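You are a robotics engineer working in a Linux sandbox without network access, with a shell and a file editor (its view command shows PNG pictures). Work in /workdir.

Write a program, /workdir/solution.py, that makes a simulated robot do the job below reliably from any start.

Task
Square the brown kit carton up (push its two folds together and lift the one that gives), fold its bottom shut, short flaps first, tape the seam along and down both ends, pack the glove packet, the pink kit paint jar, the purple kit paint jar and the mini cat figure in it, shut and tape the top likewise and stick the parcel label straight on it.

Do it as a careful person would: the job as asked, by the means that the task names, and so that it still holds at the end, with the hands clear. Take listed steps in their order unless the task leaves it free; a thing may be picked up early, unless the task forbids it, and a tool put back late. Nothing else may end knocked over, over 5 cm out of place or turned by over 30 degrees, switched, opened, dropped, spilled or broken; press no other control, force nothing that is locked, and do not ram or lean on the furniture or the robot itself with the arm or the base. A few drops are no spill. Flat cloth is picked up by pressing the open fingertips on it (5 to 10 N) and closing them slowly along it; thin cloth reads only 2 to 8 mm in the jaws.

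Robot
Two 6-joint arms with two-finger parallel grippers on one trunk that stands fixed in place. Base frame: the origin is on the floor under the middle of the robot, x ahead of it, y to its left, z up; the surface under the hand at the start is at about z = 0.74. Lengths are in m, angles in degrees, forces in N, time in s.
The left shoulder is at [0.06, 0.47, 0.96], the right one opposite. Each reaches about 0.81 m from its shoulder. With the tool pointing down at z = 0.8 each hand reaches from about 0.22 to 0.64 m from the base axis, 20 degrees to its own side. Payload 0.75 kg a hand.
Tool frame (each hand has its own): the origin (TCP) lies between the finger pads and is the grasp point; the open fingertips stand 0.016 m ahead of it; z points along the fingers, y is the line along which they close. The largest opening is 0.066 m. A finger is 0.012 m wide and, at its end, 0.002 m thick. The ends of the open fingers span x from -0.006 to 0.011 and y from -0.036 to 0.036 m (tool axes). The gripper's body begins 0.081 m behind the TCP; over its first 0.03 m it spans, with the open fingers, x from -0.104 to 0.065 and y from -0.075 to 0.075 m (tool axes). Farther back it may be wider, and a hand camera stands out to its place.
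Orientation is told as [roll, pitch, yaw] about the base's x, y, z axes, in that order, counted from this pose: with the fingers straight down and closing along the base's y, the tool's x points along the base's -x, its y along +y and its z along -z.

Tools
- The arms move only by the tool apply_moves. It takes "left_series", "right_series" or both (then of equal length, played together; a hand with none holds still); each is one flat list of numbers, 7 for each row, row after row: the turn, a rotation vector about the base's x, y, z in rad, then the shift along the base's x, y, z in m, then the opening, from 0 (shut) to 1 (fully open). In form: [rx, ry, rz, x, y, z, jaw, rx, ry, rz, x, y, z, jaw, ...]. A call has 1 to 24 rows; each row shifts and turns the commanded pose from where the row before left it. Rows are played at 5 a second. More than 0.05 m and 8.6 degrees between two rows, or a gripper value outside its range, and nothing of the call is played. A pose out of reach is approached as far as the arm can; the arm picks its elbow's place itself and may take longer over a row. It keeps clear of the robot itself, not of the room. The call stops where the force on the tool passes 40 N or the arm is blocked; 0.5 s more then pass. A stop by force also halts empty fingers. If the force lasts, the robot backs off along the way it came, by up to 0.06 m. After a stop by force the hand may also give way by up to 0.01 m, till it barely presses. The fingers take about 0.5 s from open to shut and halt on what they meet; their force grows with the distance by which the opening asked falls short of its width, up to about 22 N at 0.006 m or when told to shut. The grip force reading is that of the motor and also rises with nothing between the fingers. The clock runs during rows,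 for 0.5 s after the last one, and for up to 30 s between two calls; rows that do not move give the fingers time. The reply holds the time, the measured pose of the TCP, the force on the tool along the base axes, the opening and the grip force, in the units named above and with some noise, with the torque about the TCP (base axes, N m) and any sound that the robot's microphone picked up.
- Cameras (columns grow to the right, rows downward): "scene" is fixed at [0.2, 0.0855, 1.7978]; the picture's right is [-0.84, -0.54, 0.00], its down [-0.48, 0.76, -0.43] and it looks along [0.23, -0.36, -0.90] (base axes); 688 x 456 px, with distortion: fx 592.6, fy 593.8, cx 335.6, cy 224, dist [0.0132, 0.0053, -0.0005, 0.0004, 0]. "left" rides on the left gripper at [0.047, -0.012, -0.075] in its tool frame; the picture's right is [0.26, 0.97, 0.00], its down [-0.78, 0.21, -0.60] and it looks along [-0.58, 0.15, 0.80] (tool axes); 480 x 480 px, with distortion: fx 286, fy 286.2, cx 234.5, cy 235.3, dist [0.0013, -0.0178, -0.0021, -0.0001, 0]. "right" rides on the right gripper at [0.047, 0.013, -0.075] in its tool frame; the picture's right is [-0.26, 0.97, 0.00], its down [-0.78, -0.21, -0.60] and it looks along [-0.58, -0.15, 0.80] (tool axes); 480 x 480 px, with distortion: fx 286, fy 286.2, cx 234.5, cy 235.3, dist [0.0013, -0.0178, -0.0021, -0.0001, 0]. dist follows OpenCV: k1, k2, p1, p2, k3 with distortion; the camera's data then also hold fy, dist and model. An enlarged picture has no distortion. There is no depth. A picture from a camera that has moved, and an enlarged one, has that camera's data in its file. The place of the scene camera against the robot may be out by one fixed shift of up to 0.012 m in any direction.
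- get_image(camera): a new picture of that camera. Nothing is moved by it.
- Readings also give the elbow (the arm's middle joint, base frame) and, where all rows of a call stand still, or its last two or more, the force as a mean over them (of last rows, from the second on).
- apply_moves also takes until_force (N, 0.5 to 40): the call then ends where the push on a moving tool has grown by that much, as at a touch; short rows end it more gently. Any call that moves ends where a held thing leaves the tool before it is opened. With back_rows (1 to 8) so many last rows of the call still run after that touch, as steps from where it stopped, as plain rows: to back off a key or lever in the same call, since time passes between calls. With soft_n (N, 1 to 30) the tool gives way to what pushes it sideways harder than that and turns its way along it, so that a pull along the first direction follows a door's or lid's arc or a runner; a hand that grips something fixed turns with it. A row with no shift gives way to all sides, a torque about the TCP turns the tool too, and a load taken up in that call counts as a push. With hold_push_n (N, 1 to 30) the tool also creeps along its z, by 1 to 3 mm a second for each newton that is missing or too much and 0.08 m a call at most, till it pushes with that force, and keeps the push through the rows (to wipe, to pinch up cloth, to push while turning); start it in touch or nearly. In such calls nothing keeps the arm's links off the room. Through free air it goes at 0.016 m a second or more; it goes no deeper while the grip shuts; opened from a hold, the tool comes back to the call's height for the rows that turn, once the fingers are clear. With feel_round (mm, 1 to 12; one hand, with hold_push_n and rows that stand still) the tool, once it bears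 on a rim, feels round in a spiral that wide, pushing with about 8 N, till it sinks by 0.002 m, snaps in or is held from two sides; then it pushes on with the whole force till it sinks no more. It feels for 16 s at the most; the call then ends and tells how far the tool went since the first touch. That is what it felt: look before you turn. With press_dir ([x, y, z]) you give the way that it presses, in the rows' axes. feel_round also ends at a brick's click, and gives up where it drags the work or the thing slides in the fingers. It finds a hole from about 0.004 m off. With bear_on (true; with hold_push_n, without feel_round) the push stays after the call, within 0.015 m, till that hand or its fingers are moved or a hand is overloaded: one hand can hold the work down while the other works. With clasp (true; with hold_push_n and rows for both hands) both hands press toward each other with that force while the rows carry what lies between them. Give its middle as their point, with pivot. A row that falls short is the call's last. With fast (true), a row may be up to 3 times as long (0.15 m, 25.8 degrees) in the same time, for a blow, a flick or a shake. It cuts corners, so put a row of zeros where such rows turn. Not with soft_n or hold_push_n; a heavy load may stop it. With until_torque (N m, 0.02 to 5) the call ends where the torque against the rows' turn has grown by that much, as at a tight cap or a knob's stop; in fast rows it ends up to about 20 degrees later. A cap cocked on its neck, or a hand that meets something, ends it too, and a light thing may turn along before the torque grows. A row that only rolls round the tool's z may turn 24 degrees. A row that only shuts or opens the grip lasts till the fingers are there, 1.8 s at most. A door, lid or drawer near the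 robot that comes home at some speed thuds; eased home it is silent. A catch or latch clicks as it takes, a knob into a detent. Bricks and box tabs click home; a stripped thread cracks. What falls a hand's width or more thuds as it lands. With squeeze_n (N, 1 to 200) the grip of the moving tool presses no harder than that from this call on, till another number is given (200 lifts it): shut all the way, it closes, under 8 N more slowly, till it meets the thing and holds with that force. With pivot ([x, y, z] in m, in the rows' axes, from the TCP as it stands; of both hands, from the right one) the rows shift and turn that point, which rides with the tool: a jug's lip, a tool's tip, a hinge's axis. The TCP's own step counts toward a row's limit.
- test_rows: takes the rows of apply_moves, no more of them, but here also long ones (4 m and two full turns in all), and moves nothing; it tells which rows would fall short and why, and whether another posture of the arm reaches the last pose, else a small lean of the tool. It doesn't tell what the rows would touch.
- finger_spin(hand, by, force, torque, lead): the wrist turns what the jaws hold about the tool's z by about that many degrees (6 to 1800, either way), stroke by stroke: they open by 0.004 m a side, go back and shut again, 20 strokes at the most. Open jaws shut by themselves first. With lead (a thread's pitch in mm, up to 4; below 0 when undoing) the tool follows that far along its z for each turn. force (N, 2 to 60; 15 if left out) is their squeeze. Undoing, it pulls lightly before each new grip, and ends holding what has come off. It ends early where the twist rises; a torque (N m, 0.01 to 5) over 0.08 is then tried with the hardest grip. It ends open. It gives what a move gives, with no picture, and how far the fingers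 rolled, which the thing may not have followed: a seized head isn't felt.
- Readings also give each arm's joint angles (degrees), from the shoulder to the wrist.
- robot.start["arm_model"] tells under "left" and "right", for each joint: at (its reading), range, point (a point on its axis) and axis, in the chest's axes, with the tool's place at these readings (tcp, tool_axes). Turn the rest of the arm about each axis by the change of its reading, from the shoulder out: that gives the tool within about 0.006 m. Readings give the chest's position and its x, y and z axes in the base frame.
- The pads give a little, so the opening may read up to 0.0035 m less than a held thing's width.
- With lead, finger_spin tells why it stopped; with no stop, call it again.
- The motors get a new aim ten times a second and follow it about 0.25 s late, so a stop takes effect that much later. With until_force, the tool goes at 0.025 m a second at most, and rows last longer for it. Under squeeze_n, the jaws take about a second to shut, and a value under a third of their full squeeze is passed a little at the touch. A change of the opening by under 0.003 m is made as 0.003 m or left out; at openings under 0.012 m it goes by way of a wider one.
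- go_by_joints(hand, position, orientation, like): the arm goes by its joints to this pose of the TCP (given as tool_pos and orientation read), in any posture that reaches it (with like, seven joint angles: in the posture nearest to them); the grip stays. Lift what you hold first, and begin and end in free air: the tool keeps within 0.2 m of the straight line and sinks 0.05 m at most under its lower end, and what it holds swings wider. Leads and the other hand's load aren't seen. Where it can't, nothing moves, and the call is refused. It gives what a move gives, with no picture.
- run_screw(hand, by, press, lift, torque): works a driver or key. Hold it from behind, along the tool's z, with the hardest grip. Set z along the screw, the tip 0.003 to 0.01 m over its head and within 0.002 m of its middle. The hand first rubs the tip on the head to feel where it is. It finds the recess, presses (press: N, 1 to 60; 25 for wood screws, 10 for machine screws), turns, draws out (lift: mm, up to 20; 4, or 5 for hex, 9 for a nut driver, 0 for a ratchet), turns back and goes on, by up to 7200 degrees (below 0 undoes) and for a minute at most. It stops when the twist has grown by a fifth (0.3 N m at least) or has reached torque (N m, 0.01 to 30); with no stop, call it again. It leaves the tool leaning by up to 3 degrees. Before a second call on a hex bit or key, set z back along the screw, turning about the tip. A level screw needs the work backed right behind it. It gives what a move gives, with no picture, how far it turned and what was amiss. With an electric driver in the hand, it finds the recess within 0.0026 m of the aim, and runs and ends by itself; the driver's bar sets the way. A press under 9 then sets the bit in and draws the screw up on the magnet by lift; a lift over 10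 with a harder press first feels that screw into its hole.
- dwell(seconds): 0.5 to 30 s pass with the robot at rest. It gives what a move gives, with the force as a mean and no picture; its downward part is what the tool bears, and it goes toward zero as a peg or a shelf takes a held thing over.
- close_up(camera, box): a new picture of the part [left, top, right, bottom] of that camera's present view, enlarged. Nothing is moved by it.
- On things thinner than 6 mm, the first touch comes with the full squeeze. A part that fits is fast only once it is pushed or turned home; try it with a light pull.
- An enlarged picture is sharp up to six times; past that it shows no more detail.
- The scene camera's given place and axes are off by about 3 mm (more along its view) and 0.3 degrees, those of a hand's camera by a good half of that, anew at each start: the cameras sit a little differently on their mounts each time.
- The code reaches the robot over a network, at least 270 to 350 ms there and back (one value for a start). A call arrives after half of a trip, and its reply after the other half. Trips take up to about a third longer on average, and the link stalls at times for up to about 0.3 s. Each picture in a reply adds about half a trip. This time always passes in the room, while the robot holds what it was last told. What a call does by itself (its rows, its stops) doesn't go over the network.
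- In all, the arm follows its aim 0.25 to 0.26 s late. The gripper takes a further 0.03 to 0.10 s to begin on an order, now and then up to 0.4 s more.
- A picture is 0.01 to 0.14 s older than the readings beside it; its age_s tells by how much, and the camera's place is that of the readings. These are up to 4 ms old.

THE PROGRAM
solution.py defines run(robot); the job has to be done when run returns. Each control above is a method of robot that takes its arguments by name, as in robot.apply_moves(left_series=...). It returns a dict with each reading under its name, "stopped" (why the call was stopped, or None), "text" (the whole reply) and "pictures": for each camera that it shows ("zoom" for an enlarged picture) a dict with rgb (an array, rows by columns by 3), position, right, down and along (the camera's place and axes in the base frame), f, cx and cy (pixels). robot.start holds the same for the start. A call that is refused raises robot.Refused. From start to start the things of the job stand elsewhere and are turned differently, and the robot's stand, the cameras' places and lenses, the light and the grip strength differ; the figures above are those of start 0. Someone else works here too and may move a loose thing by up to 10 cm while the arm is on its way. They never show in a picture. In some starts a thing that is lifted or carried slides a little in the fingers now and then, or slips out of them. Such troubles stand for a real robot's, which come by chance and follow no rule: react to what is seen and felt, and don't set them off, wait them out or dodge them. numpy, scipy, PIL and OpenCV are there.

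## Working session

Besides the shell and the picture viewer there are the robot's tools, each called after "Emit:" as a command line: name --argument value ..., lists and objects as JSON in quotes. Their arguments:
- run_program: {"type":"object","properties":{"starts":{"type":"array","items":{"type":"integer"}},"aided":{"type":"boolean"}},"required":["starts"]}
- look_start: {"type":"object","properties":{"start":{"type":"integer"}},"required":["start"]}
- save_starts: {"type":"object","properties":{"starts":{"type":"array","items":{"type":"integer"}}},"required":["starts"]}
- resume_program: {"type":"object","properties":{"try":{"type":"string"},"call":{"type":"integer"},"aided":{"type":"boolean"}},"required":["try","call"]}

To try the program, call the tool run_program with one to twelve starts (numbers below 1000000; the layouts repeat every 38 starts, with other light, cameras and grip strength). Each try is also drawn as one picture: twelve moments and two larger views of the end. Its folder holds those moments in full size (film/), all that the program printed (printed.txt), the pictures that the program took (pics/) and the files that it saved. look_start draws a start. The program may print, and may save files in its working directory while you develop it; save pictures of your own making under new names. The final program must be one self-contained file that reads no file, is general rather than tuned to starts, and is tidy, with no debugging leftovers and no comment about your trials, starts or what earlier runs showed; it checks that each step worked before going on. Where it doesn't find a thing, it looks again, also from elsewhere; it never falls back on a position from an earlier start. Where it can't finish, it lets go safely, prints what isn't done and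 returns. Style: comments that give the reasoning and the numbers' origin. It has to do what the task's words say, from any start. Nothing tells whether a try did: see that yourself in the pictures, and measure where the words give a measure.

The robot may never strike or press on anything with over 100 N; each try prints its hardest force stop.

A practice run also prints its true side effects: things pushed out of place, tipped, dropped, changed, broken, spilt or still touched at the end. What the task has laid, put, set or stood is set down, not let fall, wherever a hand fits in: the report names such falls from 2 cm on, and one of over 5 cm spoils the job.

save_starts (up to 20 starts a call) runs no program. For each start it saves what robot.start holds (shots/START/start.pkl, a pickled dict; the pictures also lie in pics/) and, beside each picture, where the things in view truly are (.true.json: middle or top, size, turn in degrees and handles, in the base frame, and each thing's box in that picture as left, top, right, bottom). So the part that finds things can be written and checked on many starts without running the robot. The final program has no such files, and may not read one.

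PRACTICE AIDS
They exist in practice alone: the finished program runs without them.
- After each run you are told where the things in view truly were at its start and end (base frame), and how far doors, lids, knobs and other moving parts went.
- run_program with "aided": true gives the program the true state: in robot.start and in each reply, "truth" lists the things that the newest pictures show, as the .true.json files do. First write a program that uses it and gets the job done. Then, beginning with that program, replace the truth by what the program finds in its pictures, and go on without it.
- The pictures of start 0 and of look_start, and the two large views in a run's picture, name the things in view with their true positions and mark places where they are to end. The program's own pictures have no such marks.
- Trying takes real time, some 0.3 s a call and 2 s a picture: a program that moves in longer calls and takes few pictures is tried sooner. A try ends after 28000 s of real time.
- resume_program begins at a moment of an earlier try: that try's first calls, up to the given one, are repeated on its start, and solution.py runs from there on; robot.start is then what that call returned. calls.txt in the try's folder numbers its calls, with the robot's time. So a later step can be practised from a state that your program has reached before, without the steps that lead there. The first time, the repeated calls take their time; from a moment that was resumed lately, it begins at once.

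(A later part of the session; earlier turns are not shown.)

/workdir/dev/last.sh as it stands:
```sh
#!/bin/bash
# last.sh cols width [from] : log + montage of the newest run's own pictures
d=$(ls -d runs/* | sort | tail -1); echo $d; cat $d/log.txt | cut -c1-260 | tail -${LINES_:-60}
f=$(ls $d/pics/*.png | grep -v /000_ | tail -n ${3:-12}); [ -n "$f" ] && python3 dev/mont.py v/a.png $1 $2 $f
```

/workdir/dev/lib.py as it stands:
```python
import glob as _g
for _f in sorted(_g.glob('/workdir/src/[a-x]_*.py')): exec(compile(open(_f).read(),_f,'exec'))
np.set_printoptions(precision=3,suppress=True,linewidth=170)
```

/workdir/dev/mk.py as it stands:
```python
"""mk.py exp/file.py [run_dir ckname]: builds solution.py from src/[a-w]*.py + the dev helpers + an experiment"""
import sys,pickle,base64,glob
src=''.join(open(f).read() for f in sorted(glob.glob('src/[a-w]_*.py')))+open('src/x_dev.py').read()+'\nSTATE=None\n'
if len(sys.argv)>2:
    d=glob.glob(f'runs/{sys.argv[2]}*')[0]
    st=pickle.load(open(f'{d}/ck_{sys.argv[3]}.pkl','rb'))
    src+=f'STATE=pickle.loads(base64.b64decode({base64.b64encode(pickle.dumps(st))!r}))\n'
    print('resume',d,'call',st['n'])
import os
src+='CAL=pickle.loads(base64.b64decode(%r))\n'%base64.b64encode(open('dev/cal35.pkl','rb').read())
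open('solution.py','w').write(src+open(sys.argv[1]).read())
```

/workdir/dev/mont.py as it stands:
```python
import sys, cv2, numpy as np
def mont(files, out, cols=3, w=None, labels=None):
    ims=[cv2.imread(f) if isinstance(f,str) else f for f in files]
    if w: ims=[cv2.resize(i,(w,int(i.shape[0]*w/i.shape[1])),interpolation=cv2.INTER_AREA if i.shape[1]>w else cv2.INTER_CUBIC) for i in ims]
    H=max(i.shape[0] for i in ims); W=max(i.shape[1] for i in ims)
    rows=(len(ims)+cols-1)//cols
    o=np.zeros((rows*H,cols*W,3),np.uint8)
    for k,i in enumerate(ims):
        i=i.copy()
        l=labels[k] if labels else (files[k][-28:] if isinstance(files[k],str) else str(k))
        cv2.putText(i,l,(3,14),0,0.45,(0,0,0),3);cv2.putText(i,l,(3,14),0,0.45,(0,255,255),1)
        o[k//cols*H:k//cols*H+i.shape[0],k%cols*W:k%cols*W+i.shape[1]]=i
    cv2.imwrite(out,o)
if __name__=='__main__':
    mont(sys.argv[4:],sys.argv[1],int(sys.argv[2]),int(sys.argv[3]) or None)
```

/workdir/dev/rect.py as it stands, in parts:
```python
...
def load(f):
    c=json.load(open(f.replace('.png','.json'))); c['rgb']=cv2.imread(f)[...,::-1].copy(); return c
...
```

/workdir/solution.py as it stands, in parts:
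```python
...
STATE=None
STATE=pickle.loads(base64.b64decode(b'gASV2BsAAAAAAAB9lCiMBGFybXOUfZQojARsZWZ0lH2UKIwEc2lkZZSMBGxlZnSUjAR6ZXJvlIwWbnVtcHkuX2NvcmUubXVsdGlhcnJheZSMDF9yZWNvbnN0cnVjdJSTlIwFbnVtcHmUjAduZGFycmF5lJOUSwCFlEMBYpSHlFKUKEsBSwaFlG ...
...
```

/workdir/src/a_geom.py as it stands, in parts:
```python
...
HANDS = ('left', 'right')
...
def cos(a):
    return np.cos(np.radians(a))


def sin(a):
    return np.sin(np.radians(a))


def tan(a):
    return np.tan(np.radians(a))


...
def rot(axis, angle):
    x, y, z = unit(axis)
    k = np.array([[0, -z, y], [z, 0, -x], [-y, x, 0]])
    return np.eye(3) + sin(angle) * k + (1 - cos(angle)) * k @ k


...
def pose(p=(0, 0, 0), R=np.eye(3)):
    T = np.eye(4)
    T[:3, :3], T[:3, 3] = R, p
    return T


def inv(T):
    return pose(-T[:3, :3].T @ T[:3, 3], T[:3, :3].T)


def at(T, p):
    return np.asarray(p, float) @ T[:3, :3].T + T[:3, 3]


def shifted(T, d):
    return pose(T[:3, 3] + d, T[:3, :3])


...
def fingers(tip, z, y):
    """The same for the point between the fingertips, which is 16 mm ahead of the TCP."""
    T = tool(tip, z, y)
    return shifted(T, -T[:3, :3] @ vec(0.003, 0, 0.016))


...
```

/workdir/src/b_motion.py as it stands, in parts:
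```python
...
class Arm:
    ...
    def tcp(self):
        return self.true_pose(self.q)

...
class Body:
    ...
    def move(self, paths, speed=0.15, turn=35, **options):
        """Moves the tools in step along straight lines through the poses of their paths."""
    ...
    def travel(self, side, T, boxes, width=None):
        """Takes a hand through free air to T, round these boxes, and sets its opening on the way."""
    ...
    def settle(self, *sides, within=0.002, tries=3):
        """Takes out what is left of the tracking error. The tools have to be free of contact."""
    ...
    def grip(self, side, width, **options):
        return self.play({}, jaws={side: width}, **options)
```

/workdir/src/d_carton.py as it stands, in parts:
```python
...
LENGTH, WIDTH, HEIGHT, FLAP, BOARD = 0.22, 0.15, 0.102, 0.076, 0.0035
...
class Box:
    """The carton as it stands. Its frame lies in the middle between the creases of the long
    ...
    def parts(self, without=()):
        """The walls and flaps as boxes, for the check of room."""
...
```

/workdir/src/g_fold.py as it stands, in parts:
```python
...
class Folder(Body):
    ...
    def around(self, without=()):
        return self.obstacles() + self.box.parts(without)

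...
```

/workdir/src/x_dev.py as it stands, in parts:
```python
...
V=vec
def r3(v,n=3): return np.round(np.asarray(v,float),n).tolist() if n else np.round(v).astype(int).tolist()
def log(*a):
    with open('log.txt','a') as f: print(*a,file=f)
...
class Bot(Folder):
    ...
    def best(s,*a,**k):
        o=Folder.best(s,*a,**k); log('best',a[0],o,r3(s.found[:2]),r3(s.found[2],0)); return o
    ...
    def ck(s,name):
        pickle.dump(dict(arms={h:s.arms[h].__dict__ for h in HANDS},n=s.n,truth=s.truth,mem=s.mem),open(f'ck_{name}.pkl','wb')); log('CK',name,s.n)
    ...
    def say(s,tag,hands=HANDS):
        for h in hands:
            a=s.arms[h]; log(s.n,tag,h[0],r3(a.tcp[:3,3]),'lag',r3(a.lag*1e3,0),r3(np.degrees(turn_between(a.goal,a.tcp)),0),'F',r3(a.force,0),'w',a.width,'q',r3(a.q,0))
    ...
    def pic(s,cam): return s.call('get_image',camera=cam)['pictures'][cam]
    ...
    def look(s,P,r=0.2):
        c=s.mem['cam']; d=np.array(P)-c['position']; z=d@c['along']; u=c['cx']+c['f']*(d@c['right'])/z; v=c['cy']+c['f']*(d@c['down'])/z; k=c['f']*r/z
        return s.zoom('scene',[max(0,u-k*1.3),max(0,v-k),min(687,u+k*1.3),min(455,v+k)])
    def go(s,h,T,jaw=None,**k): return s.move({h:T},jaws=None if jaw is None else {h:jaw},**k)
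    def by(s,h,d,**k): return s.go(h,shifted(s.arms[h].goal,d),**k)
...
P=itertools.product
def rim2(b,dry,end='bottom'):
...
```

```bash
cd /workdir; cat dev/layouts.py; python3 dev/layouts.py; python3 -c "
import json
for t in json.load(open('shots/35/pics/000_scene.true.json'))['things']:
    if 'carton' not in t['name']: print(t)
"
```

```text
exec(open('/workdir/dev/lib.py').read())
import json
def things(s):
    T={}
    for c in ('scene','left','right'):
        for t in json.load(open(f'/workdir/shots/{s}/pics/000_{c}.true.json'))['things']: T[t['name']+str(t.get('centre'))]=t
    return list(T.values())
if __name__=='__main__':
    S=215; tiles=[]
    for s in range(38):
        im=np.full((150,330,3),255,np.uint8)
        px=lambda p:(int((0.7-p[1])*S),int((0.85-p[0])*S))
        def rect(c,yaw,a,b,col,th=1):
            R=rot(Z,yaw); cv2.polylines(im,[np.array([px(V(c[0],c[1],0)+R@V(i*a/2,j*b/2,0)) for i,j in ((1,1),(1,-1),(-1,-1),(-1,1))])],True,col,th)
        cv2.line(im,px((0.25,1)),px((0.25,-1)),(180,180,180)); cv2.line(im,px((0.25,0)),px((0.85,0)),(220,220,220))
        for sh in SHOULDER.values(): cv2.circle(im,px(sh),int(0.585*S),(200,230,200))
        for t in things(s):
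            n,c=t['name'],t.get('centre')
            if n=='brown kit carton': e=rot(Z,t['yaw'])@X; rect(V(*c)+0.075*e,t['yaw'],0.37,0.25,(30,90,160),2)
            elif 'jar' in n: cv2.circle(im,px(c),5,(200,0,200),-1)
            elif 'cat' in n: rect(c,t['yaw'],0.048,0.031,(0,0,0),2)
            elif 'glove' in n: rect(c,t['yaw'],0.09,0.048,(220,80,0),2)
            elif 'feeder' in n: rect(c,t['yaw'],0.12,0.118,(60,60,60),2)
            elif n=='parcel label': rect(c,t['yaw'],0.076,0.114,(0,170,0))
            elif 'gun' in n: rect(c,t['yaw'],0.3,0.125,(0,0,255))
        cv2.putText(im,str(s),(2,14),0,0.5,(0,0,0)); cv2.rectangle(im,(0,0),(329,149),(0,0,0)); tiles.append(im)
    tiles+=[tiles[0]*0]*2
    cv2.imwrite('/workdir/v/a.png',np.vstack([np.hstack(tiles[i:i+5]) for i in range(0,40,5)]))
{'name': 'glove packet', 'centre': [0.44, 0.348, 0.753], 'size': [0.09, 0.048, 0.026], 'yaw': 91.0, 'tilt': 0, 'foot_top_z': [0.74, 0.766], 'box': [174, 123, 212, 158]}
{'name': 'kit paint jar', 'centre': [0.566, 0.042, 0.765], 'size': [0.048, 0.048, 0.05], 'yaw': 7.0, 'tilt': 0, 'foot_top_z': [0.74, 0.79], 'box': [311, 161, 331, 188]}
{'name': 'kit paint jar', 'centre': [0.497, 0.235, 0.765], 'size': [0.048, 0.048, 0.05], 'yaw': 35.0, 'tilt': 0, 'foot_top_z': [0.74, 0.79], 'box': [230, 134, 252, 161]}
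{'name': 'mini cat figure', 'centre': [0.352, 0.304, 0.778], 'size': [0.048, 0.031, 0.077], 'yaw': -99.0, 'tilt': 0, 'foot_top_z': [0.74, 0.817], 'box': [168, 159, 185, 182]}
{'name': 'parcel label', 'centre': [0.594, 0.195, 0.815], 'size': [0.076, 0.114, 0.0], 'yaw': -90.0, 'tilt': 0, 'foot_top_z': [0.814, 0.816], 'box': [250, 93, 307, 145]}
{'name': 'label feeder', 'centre': [0.62, 0.195, 0.777], 'size': [0.12, 0.118, 0.075], 'yaw': -90.0, 'tilt': 0, 'foot_top_z': [0.74, 0.815], 'box': [253, 81, 322, 154]}
```

View /workdir/v/a.png

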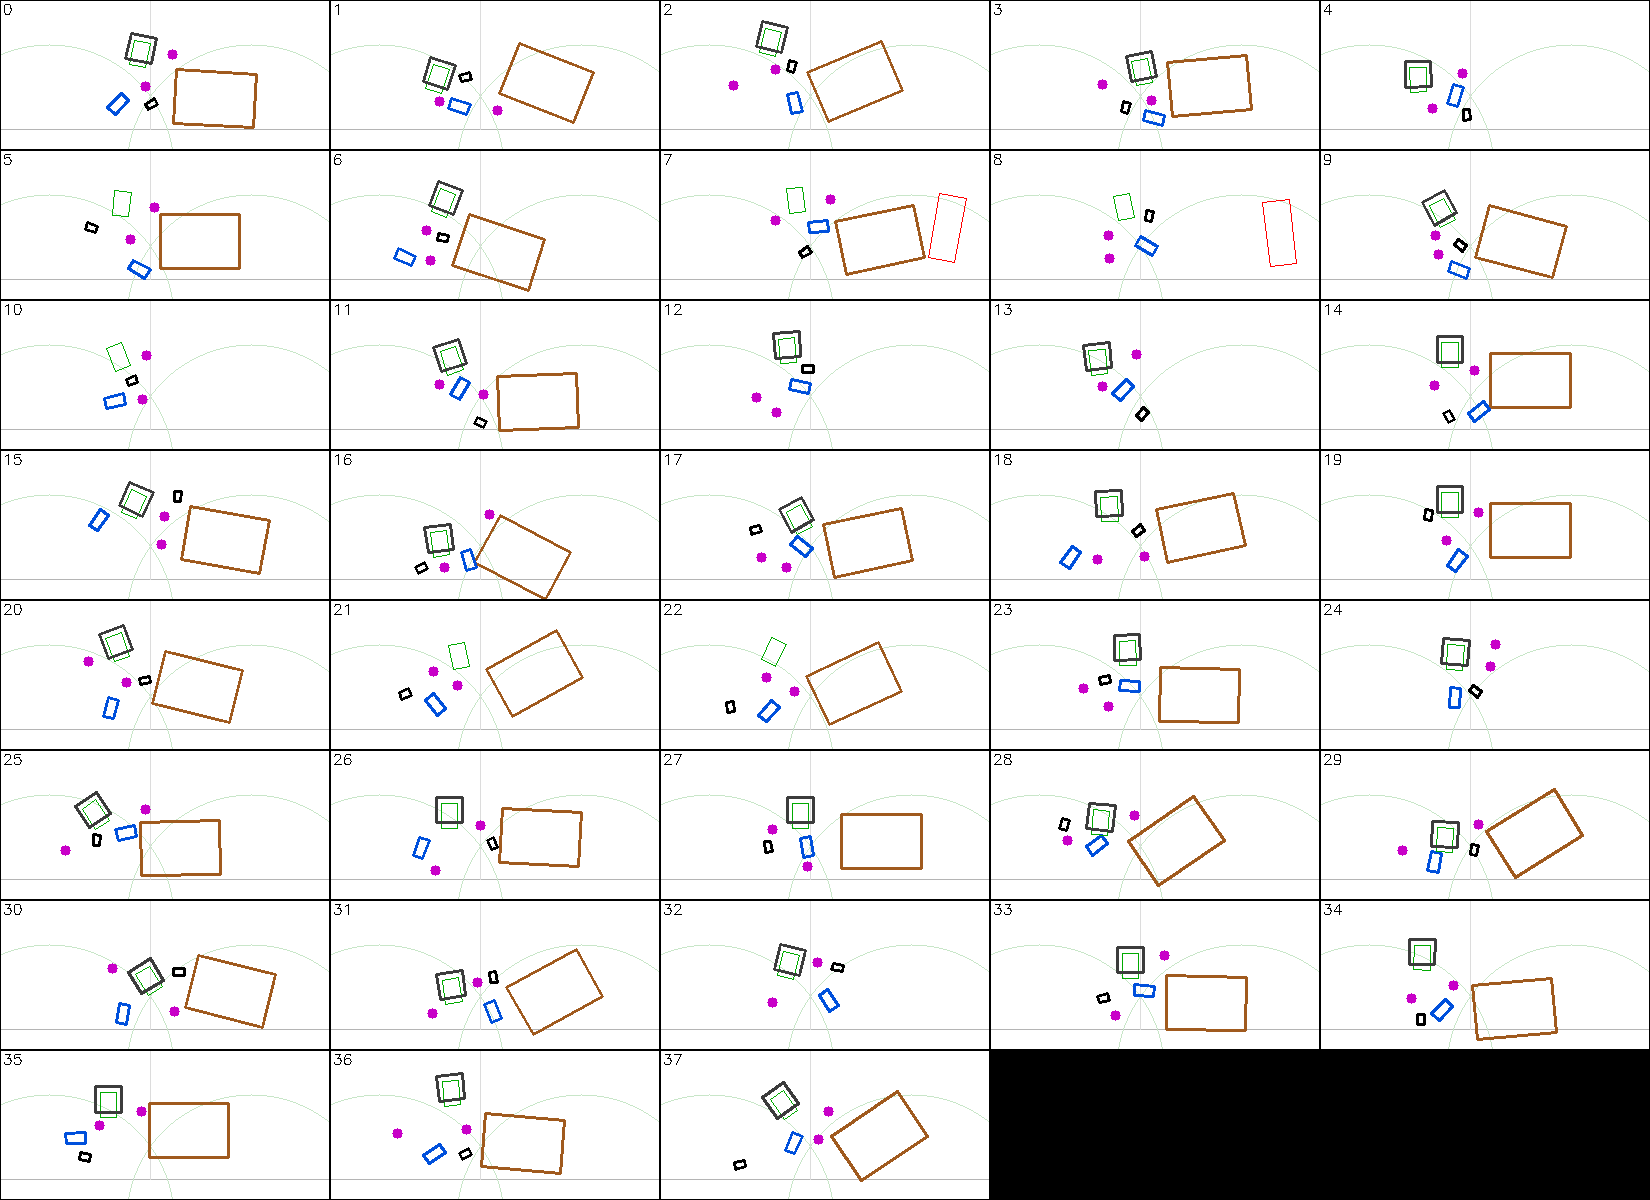

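```bash
cd /workdir; cat > exp/e36.py <<'E'
def run(robot):
    b=Bot(robot,STATE); a=b.left
    b.look(V(0.5,0.1,0.8),0.3)
    t=b.truth['parcel label']; log(t); log(b.truth['label feeder'])
    K=rim2(b,pose((0.435,-0.06,0.917),rot(Z,168))); b.box=Box(K); b.box.flaps.update(near=90,far=90,left=90,right=90)
    d=rot(Z,t['yaw']+90)@X; E=V(*t['centre'])-0.057*d
    F=b.truth['label feeder']
    obs=[(pose(F['centre'],rot(Z,F['yaw'])),F['size'])]+[(pose(u['centre'],rot(Z,u['yaw'])),u['size']) for k,u in b.truth.items() if 'jar' in k or 'cat' in k or 'glove' in k]
    log([(k,u['centre']) for k,u in b.truth.items() if 'jar' in k or 'cat' in k or 'glove' in k])
    def path(tilt,yaw,sg):
        z=rot(Z,yaw)@d*cos(tilt)-Z*sin(tilt)
        T=fingers(E+0.016*d,z,sg*Z); return [shifted(T,-0.05*z),T]
    o=b.best('left',path,P((20,30),(0,),(1,-1)),obs+b.box.parts(),0.02)
    A,T=path(*o)
    b.travel('left',A,obs+b.box.parts(),0.025); b.settle('left'); b.pic('left')
    b.go('left',T,speed=0.04); b.settle('left'); b.say('at',['left']); b.pic('left'); b.look(E,0.08); b.ck('prelabel')
    b.grip('left',0,rest=3); b.pic('left'); b.say('shut',['left']); log(b.truth['parcel label'])
    for k in range(3):
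        b.by('left',-0.02*d+0.02*Z,speed=0.04); b.say('peel',['left']); b.look(E,0.1); log(b.truth['parcel label'])
    b.by('left',0.08*Z); b.pic('left'); b.look(a.tcp[:3,3]+0.04*d,0.1); log(b.truth['parcel label']); b.say('up',['left']); b.ck('label')
E
python3 dev/mk.py exp/e36.py 062 free && python3 dev/dry.py 35; cat /tmp/dry/log.txt | cut -c1-200 | head -8
```

```text
resume runs/062_start35 call 343
dry ok 19 calls 55 rows 0 bad
{'name': 'parcel label', 'centre': [0.594, 0.195, 0.815], 'size': [0.076, 0.114, 0.0], 'yaw': -90.0, 'tilt': 0, 'foot_top_z': [0.814, 0.816], 'n': 344}
{'name': 'label feeder', 'centre': [0.62, 0.195, 0.777], 'size': [0.12, 0.118, 0.075], 'yaw': -90.0, 'tilt': 0, 'foot_top_z': [0.74, 0.815], 'n': 344}
[('glove packet', [0.44, 0.348, 0.753]), ('kit paint jar', [0.577, 0.111, 0.765]), ('kit paint jar2', [0.497, 0.235, 0.765]), ('mini cat figure', [0.352, 0.304, 0.778])]
best left (20, 0, 1) [0.011, 0.058] [48, 35, 117, -116, 52, 61]
349 at l [0.538, 0.193, 0.819] lag [0, 1, -1] [0, 0, 0] F [1, 0, 0] w 0.025 q [43, 41, 108, -119, 48, 60]
CK prelabel 351
353 shut l [0.538, 0.193, 0.819] lag [0, 1, -1] [0, 0, 0] F [1, 0, 0] w 0.0 q [43, 41, 108, -119, 48, 60]
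{'name': 'parcel label', 'centre': [0.594, 0.195, 0.815], 'size': [0.076, 0.114, 0.0], 'yaw': -90.0, 'tilt': 0, 'foot_top_z': [0.814, 0.816], 'n': 353}
```

Emit:
resume_program --try "runs/062_start35" --call 343 --aided true

```text
start 35: the program ran to its end; ended at 673 s after 19 calls; force stops 0; side effects: pk label is still touched; picture: runs/065_start35/film.png
truly, at the start (base frame, m): brown kit carton middle [0.474, -0.105, 0.742], turned -90.0 degrees; glove packet middle [0.44, 0.348, 0.753], turned 91.0 degrees; brown kit carton inside top [0.429, -0.105, 0.818], turned -90.0 degrees; kit paint jar middle [0.566, 0.042, 0.765], turned 7.0 degrees; kit paint jar middle [0.497, 0.235, 0.765], turned 35.0 degrees; mini cat figure middle [0.352, 0.304, 0.778], turned -99.0 degrees; parcel label middle [0.594, 0.195, 0.815], turned -90.0 degrees; brown kit carton left bottom flap middle [0.389, -0.07, 0.748], turned to 0.0 degrees (shut 90.0, open 0.0); brown kit carton front bottom flap middle [0.385, -0.105, 0.742], turned to 0.0 degrees (shut 90.0, open 0.0); label feeder middle [0.62, 0.195, 0.777], turned -90.0 degrees; brown kit carton back bottom flap middle [0.385, -0.255, 0.751], turned to 0.0 degrees (shut 90.0, open 0.0); brown kit carton left wall middle [0.474, -0.07, 0.748], turned to 2.0 degrees (shut 90.0, open 0.0); brown kit carton back wall middle [0.474, -0.255, 0.751], turned to 178.0 degrees (shut 90.0, open 0.0); brown kit carton left top flap middle [0.559, -0.07, 0.748], turned to 0.0 degrees (shut 90.0, open 0.0)
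truly, at the end (base frame, m): brown kit carton middle [0.366, -0.162, 0.866], turned -27.0 degrees; glove packet middle [0.44, 0.348, 0.753], turned 91.0 degrees; brown kit carton inside top [0.4, -0.093, 0.911], turned -27.0 degrees; kit paint jar middle [0.577, 0.111, 0.765], turned 39.0 degrees; kit paint jar middle [0.497, 0.235, 0.765], turned 35.0 degrees; mini cat figure middle [0.352, 0.304, 0.778], turned -99.0 degrees; parcel label middle [0.525, 0.195, 0.932], turned -90.0 degrees; red tape gun middle [0.494, -0.532, 0.769], turned 5.0 degrees; label feeder middle [0.62, 0.195, 0.777], turned -90.0 degrees; brown kit carton back wall middle [0.44, -0.028, 0.866], turned to 92.6 degrees (shut 90.0, open 0.0); brown kit carton back bottom flap middle [0.423, -0.062, 0.917], turned to 89.7 degrees (shut 90.0, open 0.0); brown kit carton back top flap middle [0.44, -0.029, 0.778], turned to 1.8 degrees (shut 90.0, open 0.0); brown kit carton left bottom flap middle [0.336, -0.063, 0.913], turned to 89.7 degrees (shut 90.0, open 0.0); brown kit carton left wall middle [0.303, -0.045, 0.866], turned to 87.4 degrees (shut 90.0, open 0.0); brown kit carton right bottom flap middle [0.47, -0.127, 0.909], turned to 96.7 degrees (shut 90.0, open 0.0); brown kit carton front bottom flap middle [0.383, -0.128, 0.917], turned to 90.0 degrees (shut 90.0, open 0.0)
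truly, parts that move: brown kit carton left bottom flap turns from 90 (shut) to 0 (open) degrees: 0 at the start, 0 to 89.7 on the way, 89.7 at the end; brown kit carton front bottom flap turns from 90 (shut) to 0 (open) degrees: 0 at the start, 0 to 90 on the way, 90 at the end; brown kit carton back bottom flap turns from 90 (shut) to 0 (open) degrees: 0 at the start, 0 to 89.7 on the way, 89.7 at the end; brown kit carton left wall turns from 90 (shut) to 0 (open) degrees: 2 at the start, 2 to 87.4 on the way, 87.4 at the end; brown kit carton back wall turns from 90 (shut) to 0 (open) degrees: 178 at the start, 92.6 to 178 on the way, 92.6 at the end; brown kit carton left top flap turns from 90 (shut) to 0 (open) degrees: 0 at the start, 0 to 0 on the way, 0 at the end; brown kit carton right bottom flap turns from 90 (shut) to 0 (open) degrees: 96.7 at the start, 96.7 to 96.7 on the way, 96.7 at the end; brown kit carton right wall turns from 90 (shut) to 0 (open) degrees: 87.4 at the start, 87.4 to 87.4 on the way, 87.4 at the end
```

```bash
cd /workdir; dev/last.sh 4 420 12
```

```text
runs/065_start35
{'name': 'parcel label', 'centre': [0.594, 0.195, 0.815], 'size': [0.076, 0.114, 0.0], 'yaw': -90.0, 'tilt': 0, 'foot_top_z': [0.814, 0.816], 'n': 344}
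{'name': 'label feeder', 'centre': [0.62, 0.195, 0.777], 'size': [0.12, 0.118, 0.075], 'yaw': -90.0, 'tilt': 0, 'foot_top_z': [0.74, 0.815], 'n': 344}
rim [0.403, -0.095, 0.917] 153 ['front', 'back', 'left', 'right']
[('glove packet', [0.44, 0.348, 0.753]), ('kit paint jar', [0.577, 0.111, 0.765]), ('kit paint jar2', [0.497, 0.235, 0.765]), ('mini cat figure', [0.352, 0.304, 0.778])]
best left (20, 0, 1) [0.011, 0.058] [48, 35, 117, -116, 52, 61]
349 at l [0.537, 0.192, 0.82] lag [-1, 0, 0] [0, 0, 0] F [-7, 5, 5] w 0.0251 q [43, 41, 109, -120, 48, 60]
CK prelabel 351
353 shut l [0.539, 0.191, 0.823] lag [1, -1, 3] [0, -1, 0] F [-11, 6, 8] w 0.0001 q [43, 41, 108, -120, 49, 60]
{'name': 'parcel label', 'centre': [0.595, 0.195, 0.821], 'size': [0.076, 0.114, 0.0], 'yaw': -90.0, 'tilt': 0, 'foot_top_z': [0.815, 0.827], 'n': 353}
354 peel l [0.516, 0.193, 0.839] lag [-2, 1, -2] [1, 0, 0] F [7, -5, -6] w 0.0 q [45, 36, 113, -117, 49, 58]
{'name': 'parcel label', 'centre': [0.571, 0.197, 0.828], 'size': [0.076, 0.114, 0.0], 'yaw': -90.0, 'tilt': 14, 'foot_top_z': [0.815, 0.842], 'n': 355}
356 peel l [0.496, 0.193, 0.859] lag [-2, 1, -1] [1, 0, 0] F [7, -5, -6] w 0.0 q [48, 32, 117, -114, 50, 57]
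{'name': 'parcel label', 'centre': [0.548, 0.197, 0.838], 'size': [0.076, 0.114, 0.0], 'yaw': -90.0, 'tilt': 27, 'foot_top_z': [0.815, 0.862], 'n': 357}
358 peel l [0.478, 0.194, 0.88] lag [0, 2, -1] [1, 0, 0] F [5, -6, -5] w 0.0 q [50, 27, 120, -110, 51, 55]
{'name': 'parcel label', 'centre': [0.526, 0.198, 0.854], 'size': [0.076, 0.114, 0.0], 'yaw': -90.0, 'tilt': 34, 'foot_top_z': [0.825, 0.883], 'n': 359}
{'name': 'parcel label', 'centre': [0.525, 0.195, 0.932], 'size': [0.076, 0.114, 0.0], 'yaw': -90.0, 'tilt': 34, 'foot_top_z': [0.903, 0.961], 'n': 362}
362 up l [0.478, 0.192, 0.958] lag [0, 0, -2] [0, 0, 0] F [-1, 0, -5] w 0.0 q [50, 15, 118, -100, 46, 38]
CK label 362
```

View /workdir/v/a.png

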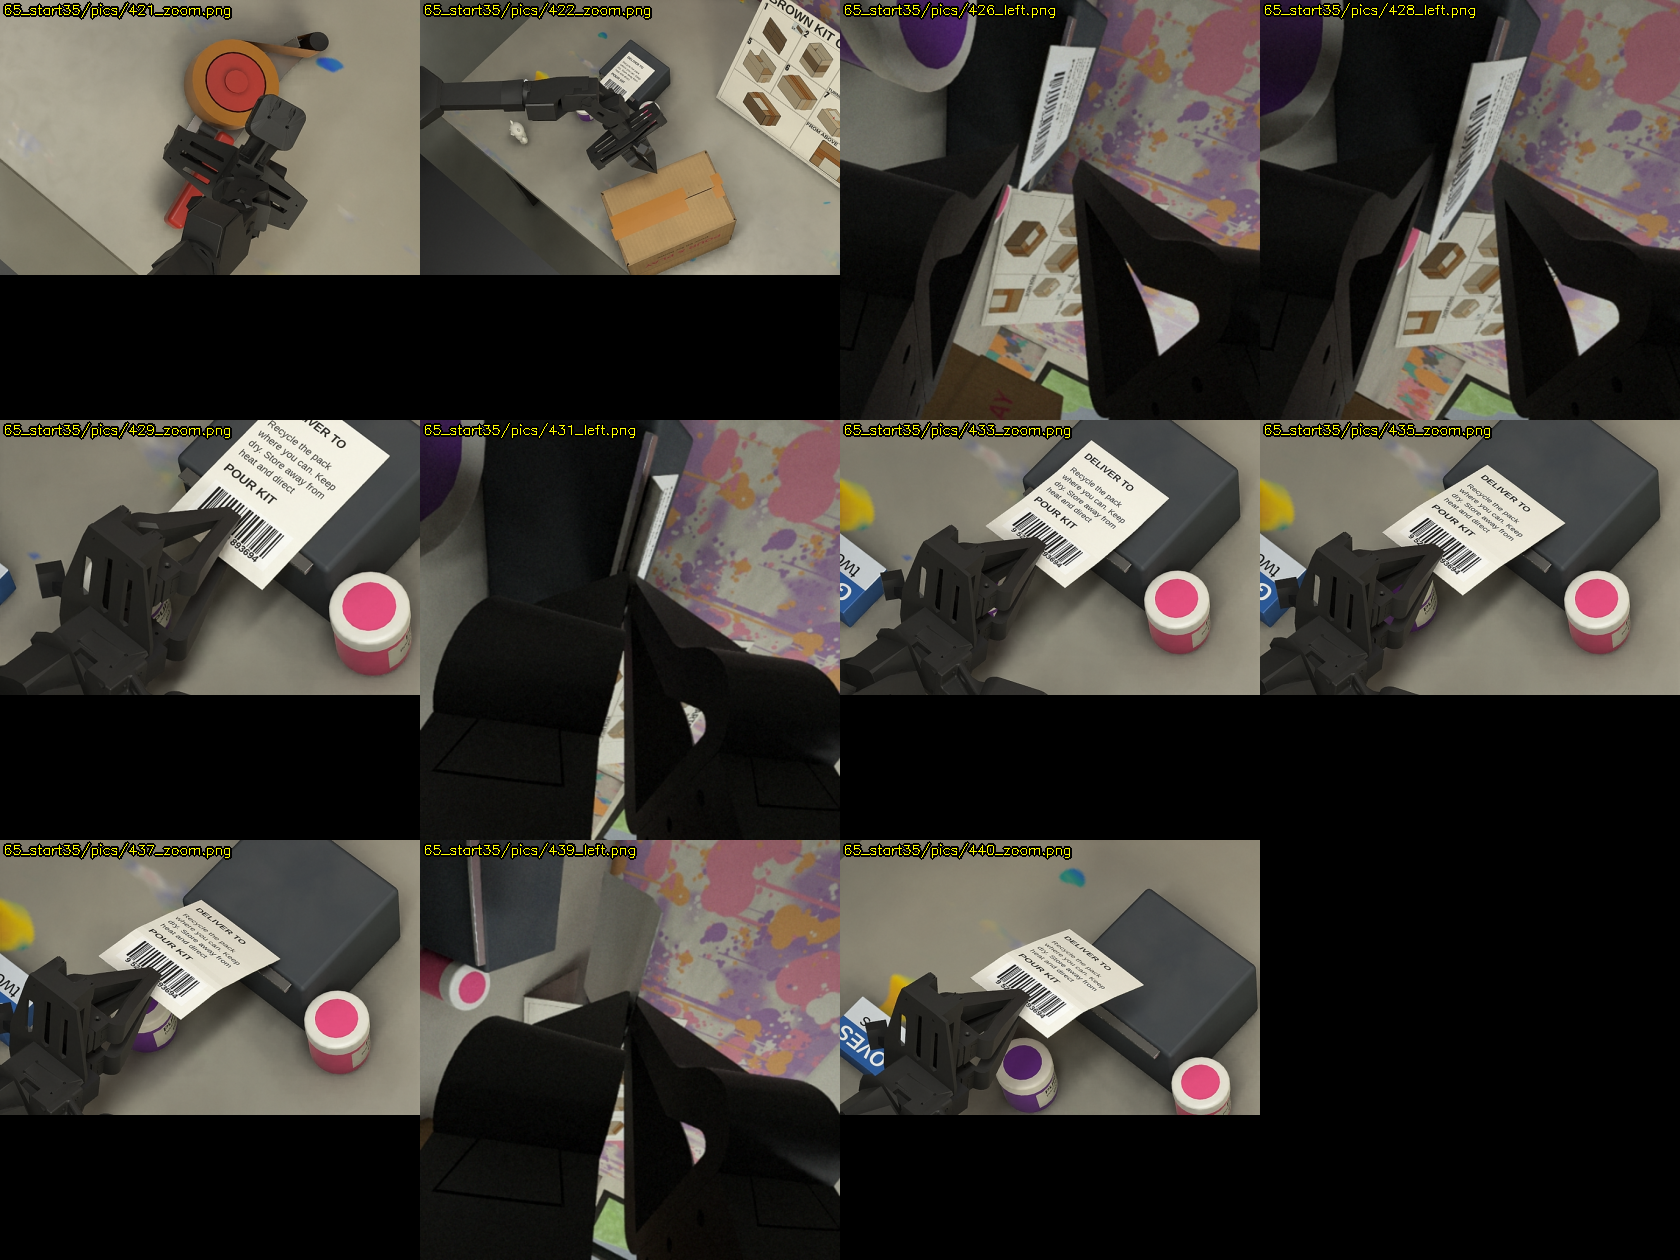

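```bash
cd /workdir; cat > exp/e37.py <<'E'
def run(robot):
    b=Bot(robot,STATE); a=b.left
    K=pose((0.403,-0.095,0.917),rot(Z,153)); R=K[:3,:3]; b.box=Box(K); b.box.flaps.update(near=90,far=90,left=90,right=90)
    top=BOARD; y=-0.037; far=V(-0.057,y,top)
    def lab(tag,pic=True):
        b.look(at(K,(0,y,0)),0.11); t=b.truth['parcel label']; log(tag,'label',r3(1e3*at(inv(K),V(*t['centre'])),0),t['yaw'],t['tilt'],t['foot_top_z'],'L',r3(R.T@b.left.lag*1e3,0),'R',r3(R.T@b.right.lag*1e3,0))
    def L(a,tilt,r=0.096,up=0,back=0): return K@fingers(far+V(r*cos(a)+back,0,r*sin(a)+0.003+up),-X*cos(tilt)-Z*sin(tilt),Z)
    def Rt(x,yy,lean,aside,turn,off=0): return K@fingers((x,yy,top+off),-(Z+Y*tan(lean)-X*tan(aside)),rot(Z,turn)@X)
    b.travel('left',L(32,20,up=0.04),b.around(),0); b.settle('left'); lab('above')
    b.go('left',L(32,20,0.094),speed=0.04); lab('touch')
    b.move({'left':[L(20,22,0.095),L(10,24),L(1,26)]},speed=0.03); lab('laid')
    o=b.best('right',lambda *o:[Rt(-0.02,y,*o,0.03),Rt(-0.02,y,*o)],P((10,25,35),(0,15,30),range(0,360,45)),b.around(HANDS),0)
    b.travel('right',Rt(-0.02,y,*o,0.03),b.around(),0); b.settle('right'); b.go('right',Rt(-0.02,y,*o,-0.008),speed=0.04); lab('press'); b.ck('pressed')
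    b.grip('left',0.012,rest=2); lab('open')
    b.go('left',L(1,26,up=0.007,back=0.012),speed=0.02); lab('back1')
    b.go('left',L(1,26,up=0.007,back=0.03),speed=0.02); lab('back2')
    b.go('left',L(1,26,up=0.03,back=0.09)); lab('back3')
    b.go('right',Rt(-0.02,y,*o,0.01),speed=0.04); b.go('right',Rt(0.045,y,*o,0.02)); lab('off'); b.go('right',Rt(0.045,y,*o,-0.008),speed=0.04); b.go('right',Rt(0.045,y,*o,0.05)); b.by('right',-0.1*Y); lab('end'); log(b.truth['parcel label']); b.ck('stuck')
E
python3 dev/mk.py exp/e37.py 065 label && python3 dev/dry.py 35; cat /tmp/dry/log.txt | cut -c1-200 | grep best
```

```text
resume runs/065_start35 call 362
dry ok 26 calls 78 rows 0 bad
best right (25, 0, 0) [0.012, 0.083] [45, 24, 78, 6, 55, -27]
```

Emit:
resume_program --try "runs/065_start35" --call 362 --aided true

```text
start 35: the program ran to its end; ended at 711 s after 28 calls; force stops 0; side effects: none; picture: runs/066_start35/film.png
truly, at the start (base frame, m): brown kit carton middle [0.474, -0.105, 0.742], turned -90.0 degrees; glove packet middle [0.44, 0.348, 0.753], turned 91.0 degrees; brown kit carton inside top [0.429, -0.105, 0.818], turned -90.0 degrees; kit paint jar middle [0.566, 0.042, 0.765], turned 7.0 degrees; kit paint jar middle [0.497, 0.235, 0.765], turned 35.0 degrees; mini cat figure middle [0.352, 0.304, 0.778], turned -99.0 degrees; parcel label middle [0.594, 0.195, 0.815], turned -90.0 degrees; brown kit carton left bottom flap middle [0.389, -0.07, 0.748], turned to 0.0 degrees (shut 90.0, open 0.0); brown kit carton front bottom flap middle [0.385, -0.105, 0.742], turned to 0.0 degrees (shut 90.0, open 0.0); label feeder middle [0.62, 0.195, 0.777], turned -90.0 degrees; brown kit carton back bottom flap middle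 [0.385, -0.255, 0.751], turned to 0.0 degrees (shut 90.0, open 0.0); brown kit carton left wall middle [0.474, -0.07, 0.748], turned to 2.0 degrees (shut 90.0, open 0.0); brown kit carton back wall middle [0.474, -0.255, 0.751], turned to 178.0 degrees (shut 90.0, open 0.0); brown kit carton left top flap middle [0.559, -0.07, 0.748], turned to 0.0 degrees (shut 90.0, open 0.0)
truly, at the end (base frame, m): brown kit carton middle [0.367, -0.162, 0.866], turned -26.0 degrees; glove packet middle [0.44, 0.348, 0.753], turned 91.0 degrees; brown kit carton inside top [0.401, -0.093, 0.911], turned -26.0 degrees; kit paint jar middle [0.577, 0.111, 0.765], turned 39.0 degrees; kit paint jar middle [0.497, 0.235, 0.765], turned 35.0 degrees; mini cat figure middle [0.352, 0.304, 0.778], turned -99.0 degrees; parcel label middle [0.418, -0.059, 0.92], turned -117.0 degrees; brown kit carton front bottom flap middle [0.384, -0.128, 0.917], turned to 89.9 degrees (shut 90.0, open 0.0); brown kit carton left bottom flap middle [0.337, -0.063, 0.913], turned to 89.7 degrees (shut 90.0, open 0.0); brown kit carton left wall middle [0.303, -0.045, 0.866], turned to 87.4 degrees (shut 90.0, open 0.0); brown kit carton back bottom flap middle [0.424, -0.061, 0.917], turned to 89.7 degrees (shut 90.0, open 0.0); brown kit carton right bottom flap middle [0.471, -0.126, 0.909], turned to 96.7 degrees (shut 90.0, open 0.0); brown kit carton right wall middle [0.504, -0.144, 0.866], turned to 87.4 degrees (shut 90.0, open 0.0); brown kit carton back wall middle [0.44, -0.027, 0.866], turned to 92.6 degrees (shut 90.0, open 0.0); brown kit carton front top flap middle [0.367, -0.161, 0.778], turned to 1.2 degrees (shut 90.0, open 0.0); brown kit carton right top flap middle [0.504,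 -0.144, 0.782], turned to -0.9 degrees (shut 90.0, open 0.0)
truly, parts that move: brown kit carton left bottom flap turns from 90 (shut) to 0 (open) degrees: 0 at the start, 0 to 89.7 on the way, 89.7 at the end; brown kit carton front bottom flap turns from 90 (shut) to 0 (open) degrees: 0 at the start, 0 to 90 on the way, 89.9 at the end; brown kit carton back bottom flap turns from 90 (shut) to 0 (open) degrees: 0 at the start, 0 to 89.7 on the way, 89.7 at the end; brown kit carton left wall turns from 90 (shut) to 0 (open) degrees: 2 at the start, 2 to 87.4 on the way, 87.4 at the end; brown kit carton back wall turns from 90 (shut) to 0 (open) degrees: 178 at the start, 92.6 to 178 on the way, 92.6 at the end; brown kit carton left top flap turns from 90 (shut) to 0 (open) degrees: 0 at the start, 0 to 0 on the way, 0 at the end; brown kit carton right bottom flap turns from 90 (shut) to 0 (open) degrees: 96.7 at the start, 96.7 to 96.7 on the way, 96.7 at the end; brown kit carton right wall turns from 90 (shut) to 0 (open) degrees: 87.4 at the start, 87.4 to 87.4 on the way, 87.4 at the end
```

```bash
cd /workdir; dev/last.sh 4 400 10
```

```text
runs/066_start35
above label [-6, -38, 78] -117.0 35 [0.966, 1.024] L [0, 0, 4] R [-8, -2, 14]
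touch label [-8, -38, 38] -117.0 35 [0.926, 0.985] L [0, -1, 5] R [-8, -2, 14]
laid label [3, -38, 10] -117.0 1 [0.919, 0.936] L [2, 0, 2] R [-8, -2, 15]
best right (25, 0, 0) [0.012, 0.083] [45, 24, 78, 6, 55, -27]
press label [2, -41, 10] -117.0 0 [0.919, 0.936] L [0, -2, 3] R [2, -2, 10]
CK pressed 375
open label [3, -41, 7] -117.0 0 [0.919, 0.929] L [0, -2, 3] R [2, -3, 10]
back1 label [2, -42, 8] -117.0 0 [0.919, 0.93] L [1, -1, 1] R [2, -3, 10]
back2 label [3, -41, 3] -117.0 0 [0.919, 0.921] L [0, 0, 2] R [2, -3, 11]
back3 label [3, -41, 3] -117.0 0 [0.919, 0.921] L [-1, -2, 2] R [2, -3, 11]
off label [3, -39, 3] -117.0 0 [0.919, 0.921] L [0, -3, 2] R [1, 0, -6]
end label [3, -39, 3] -117.0 0 [0.919, 0.921] L [0, -4, 2] R [1, 0, -6]
{'name': 'parcel label', 'centre': [0.418, -0.059, 0.92], 'size': [0.076, 0.114, 0.0], 'yaw': -117.0, 'tilt': 0, 'foot_top_z': [0.919, 0.921], 'n': 390}
CK stuck 390
```

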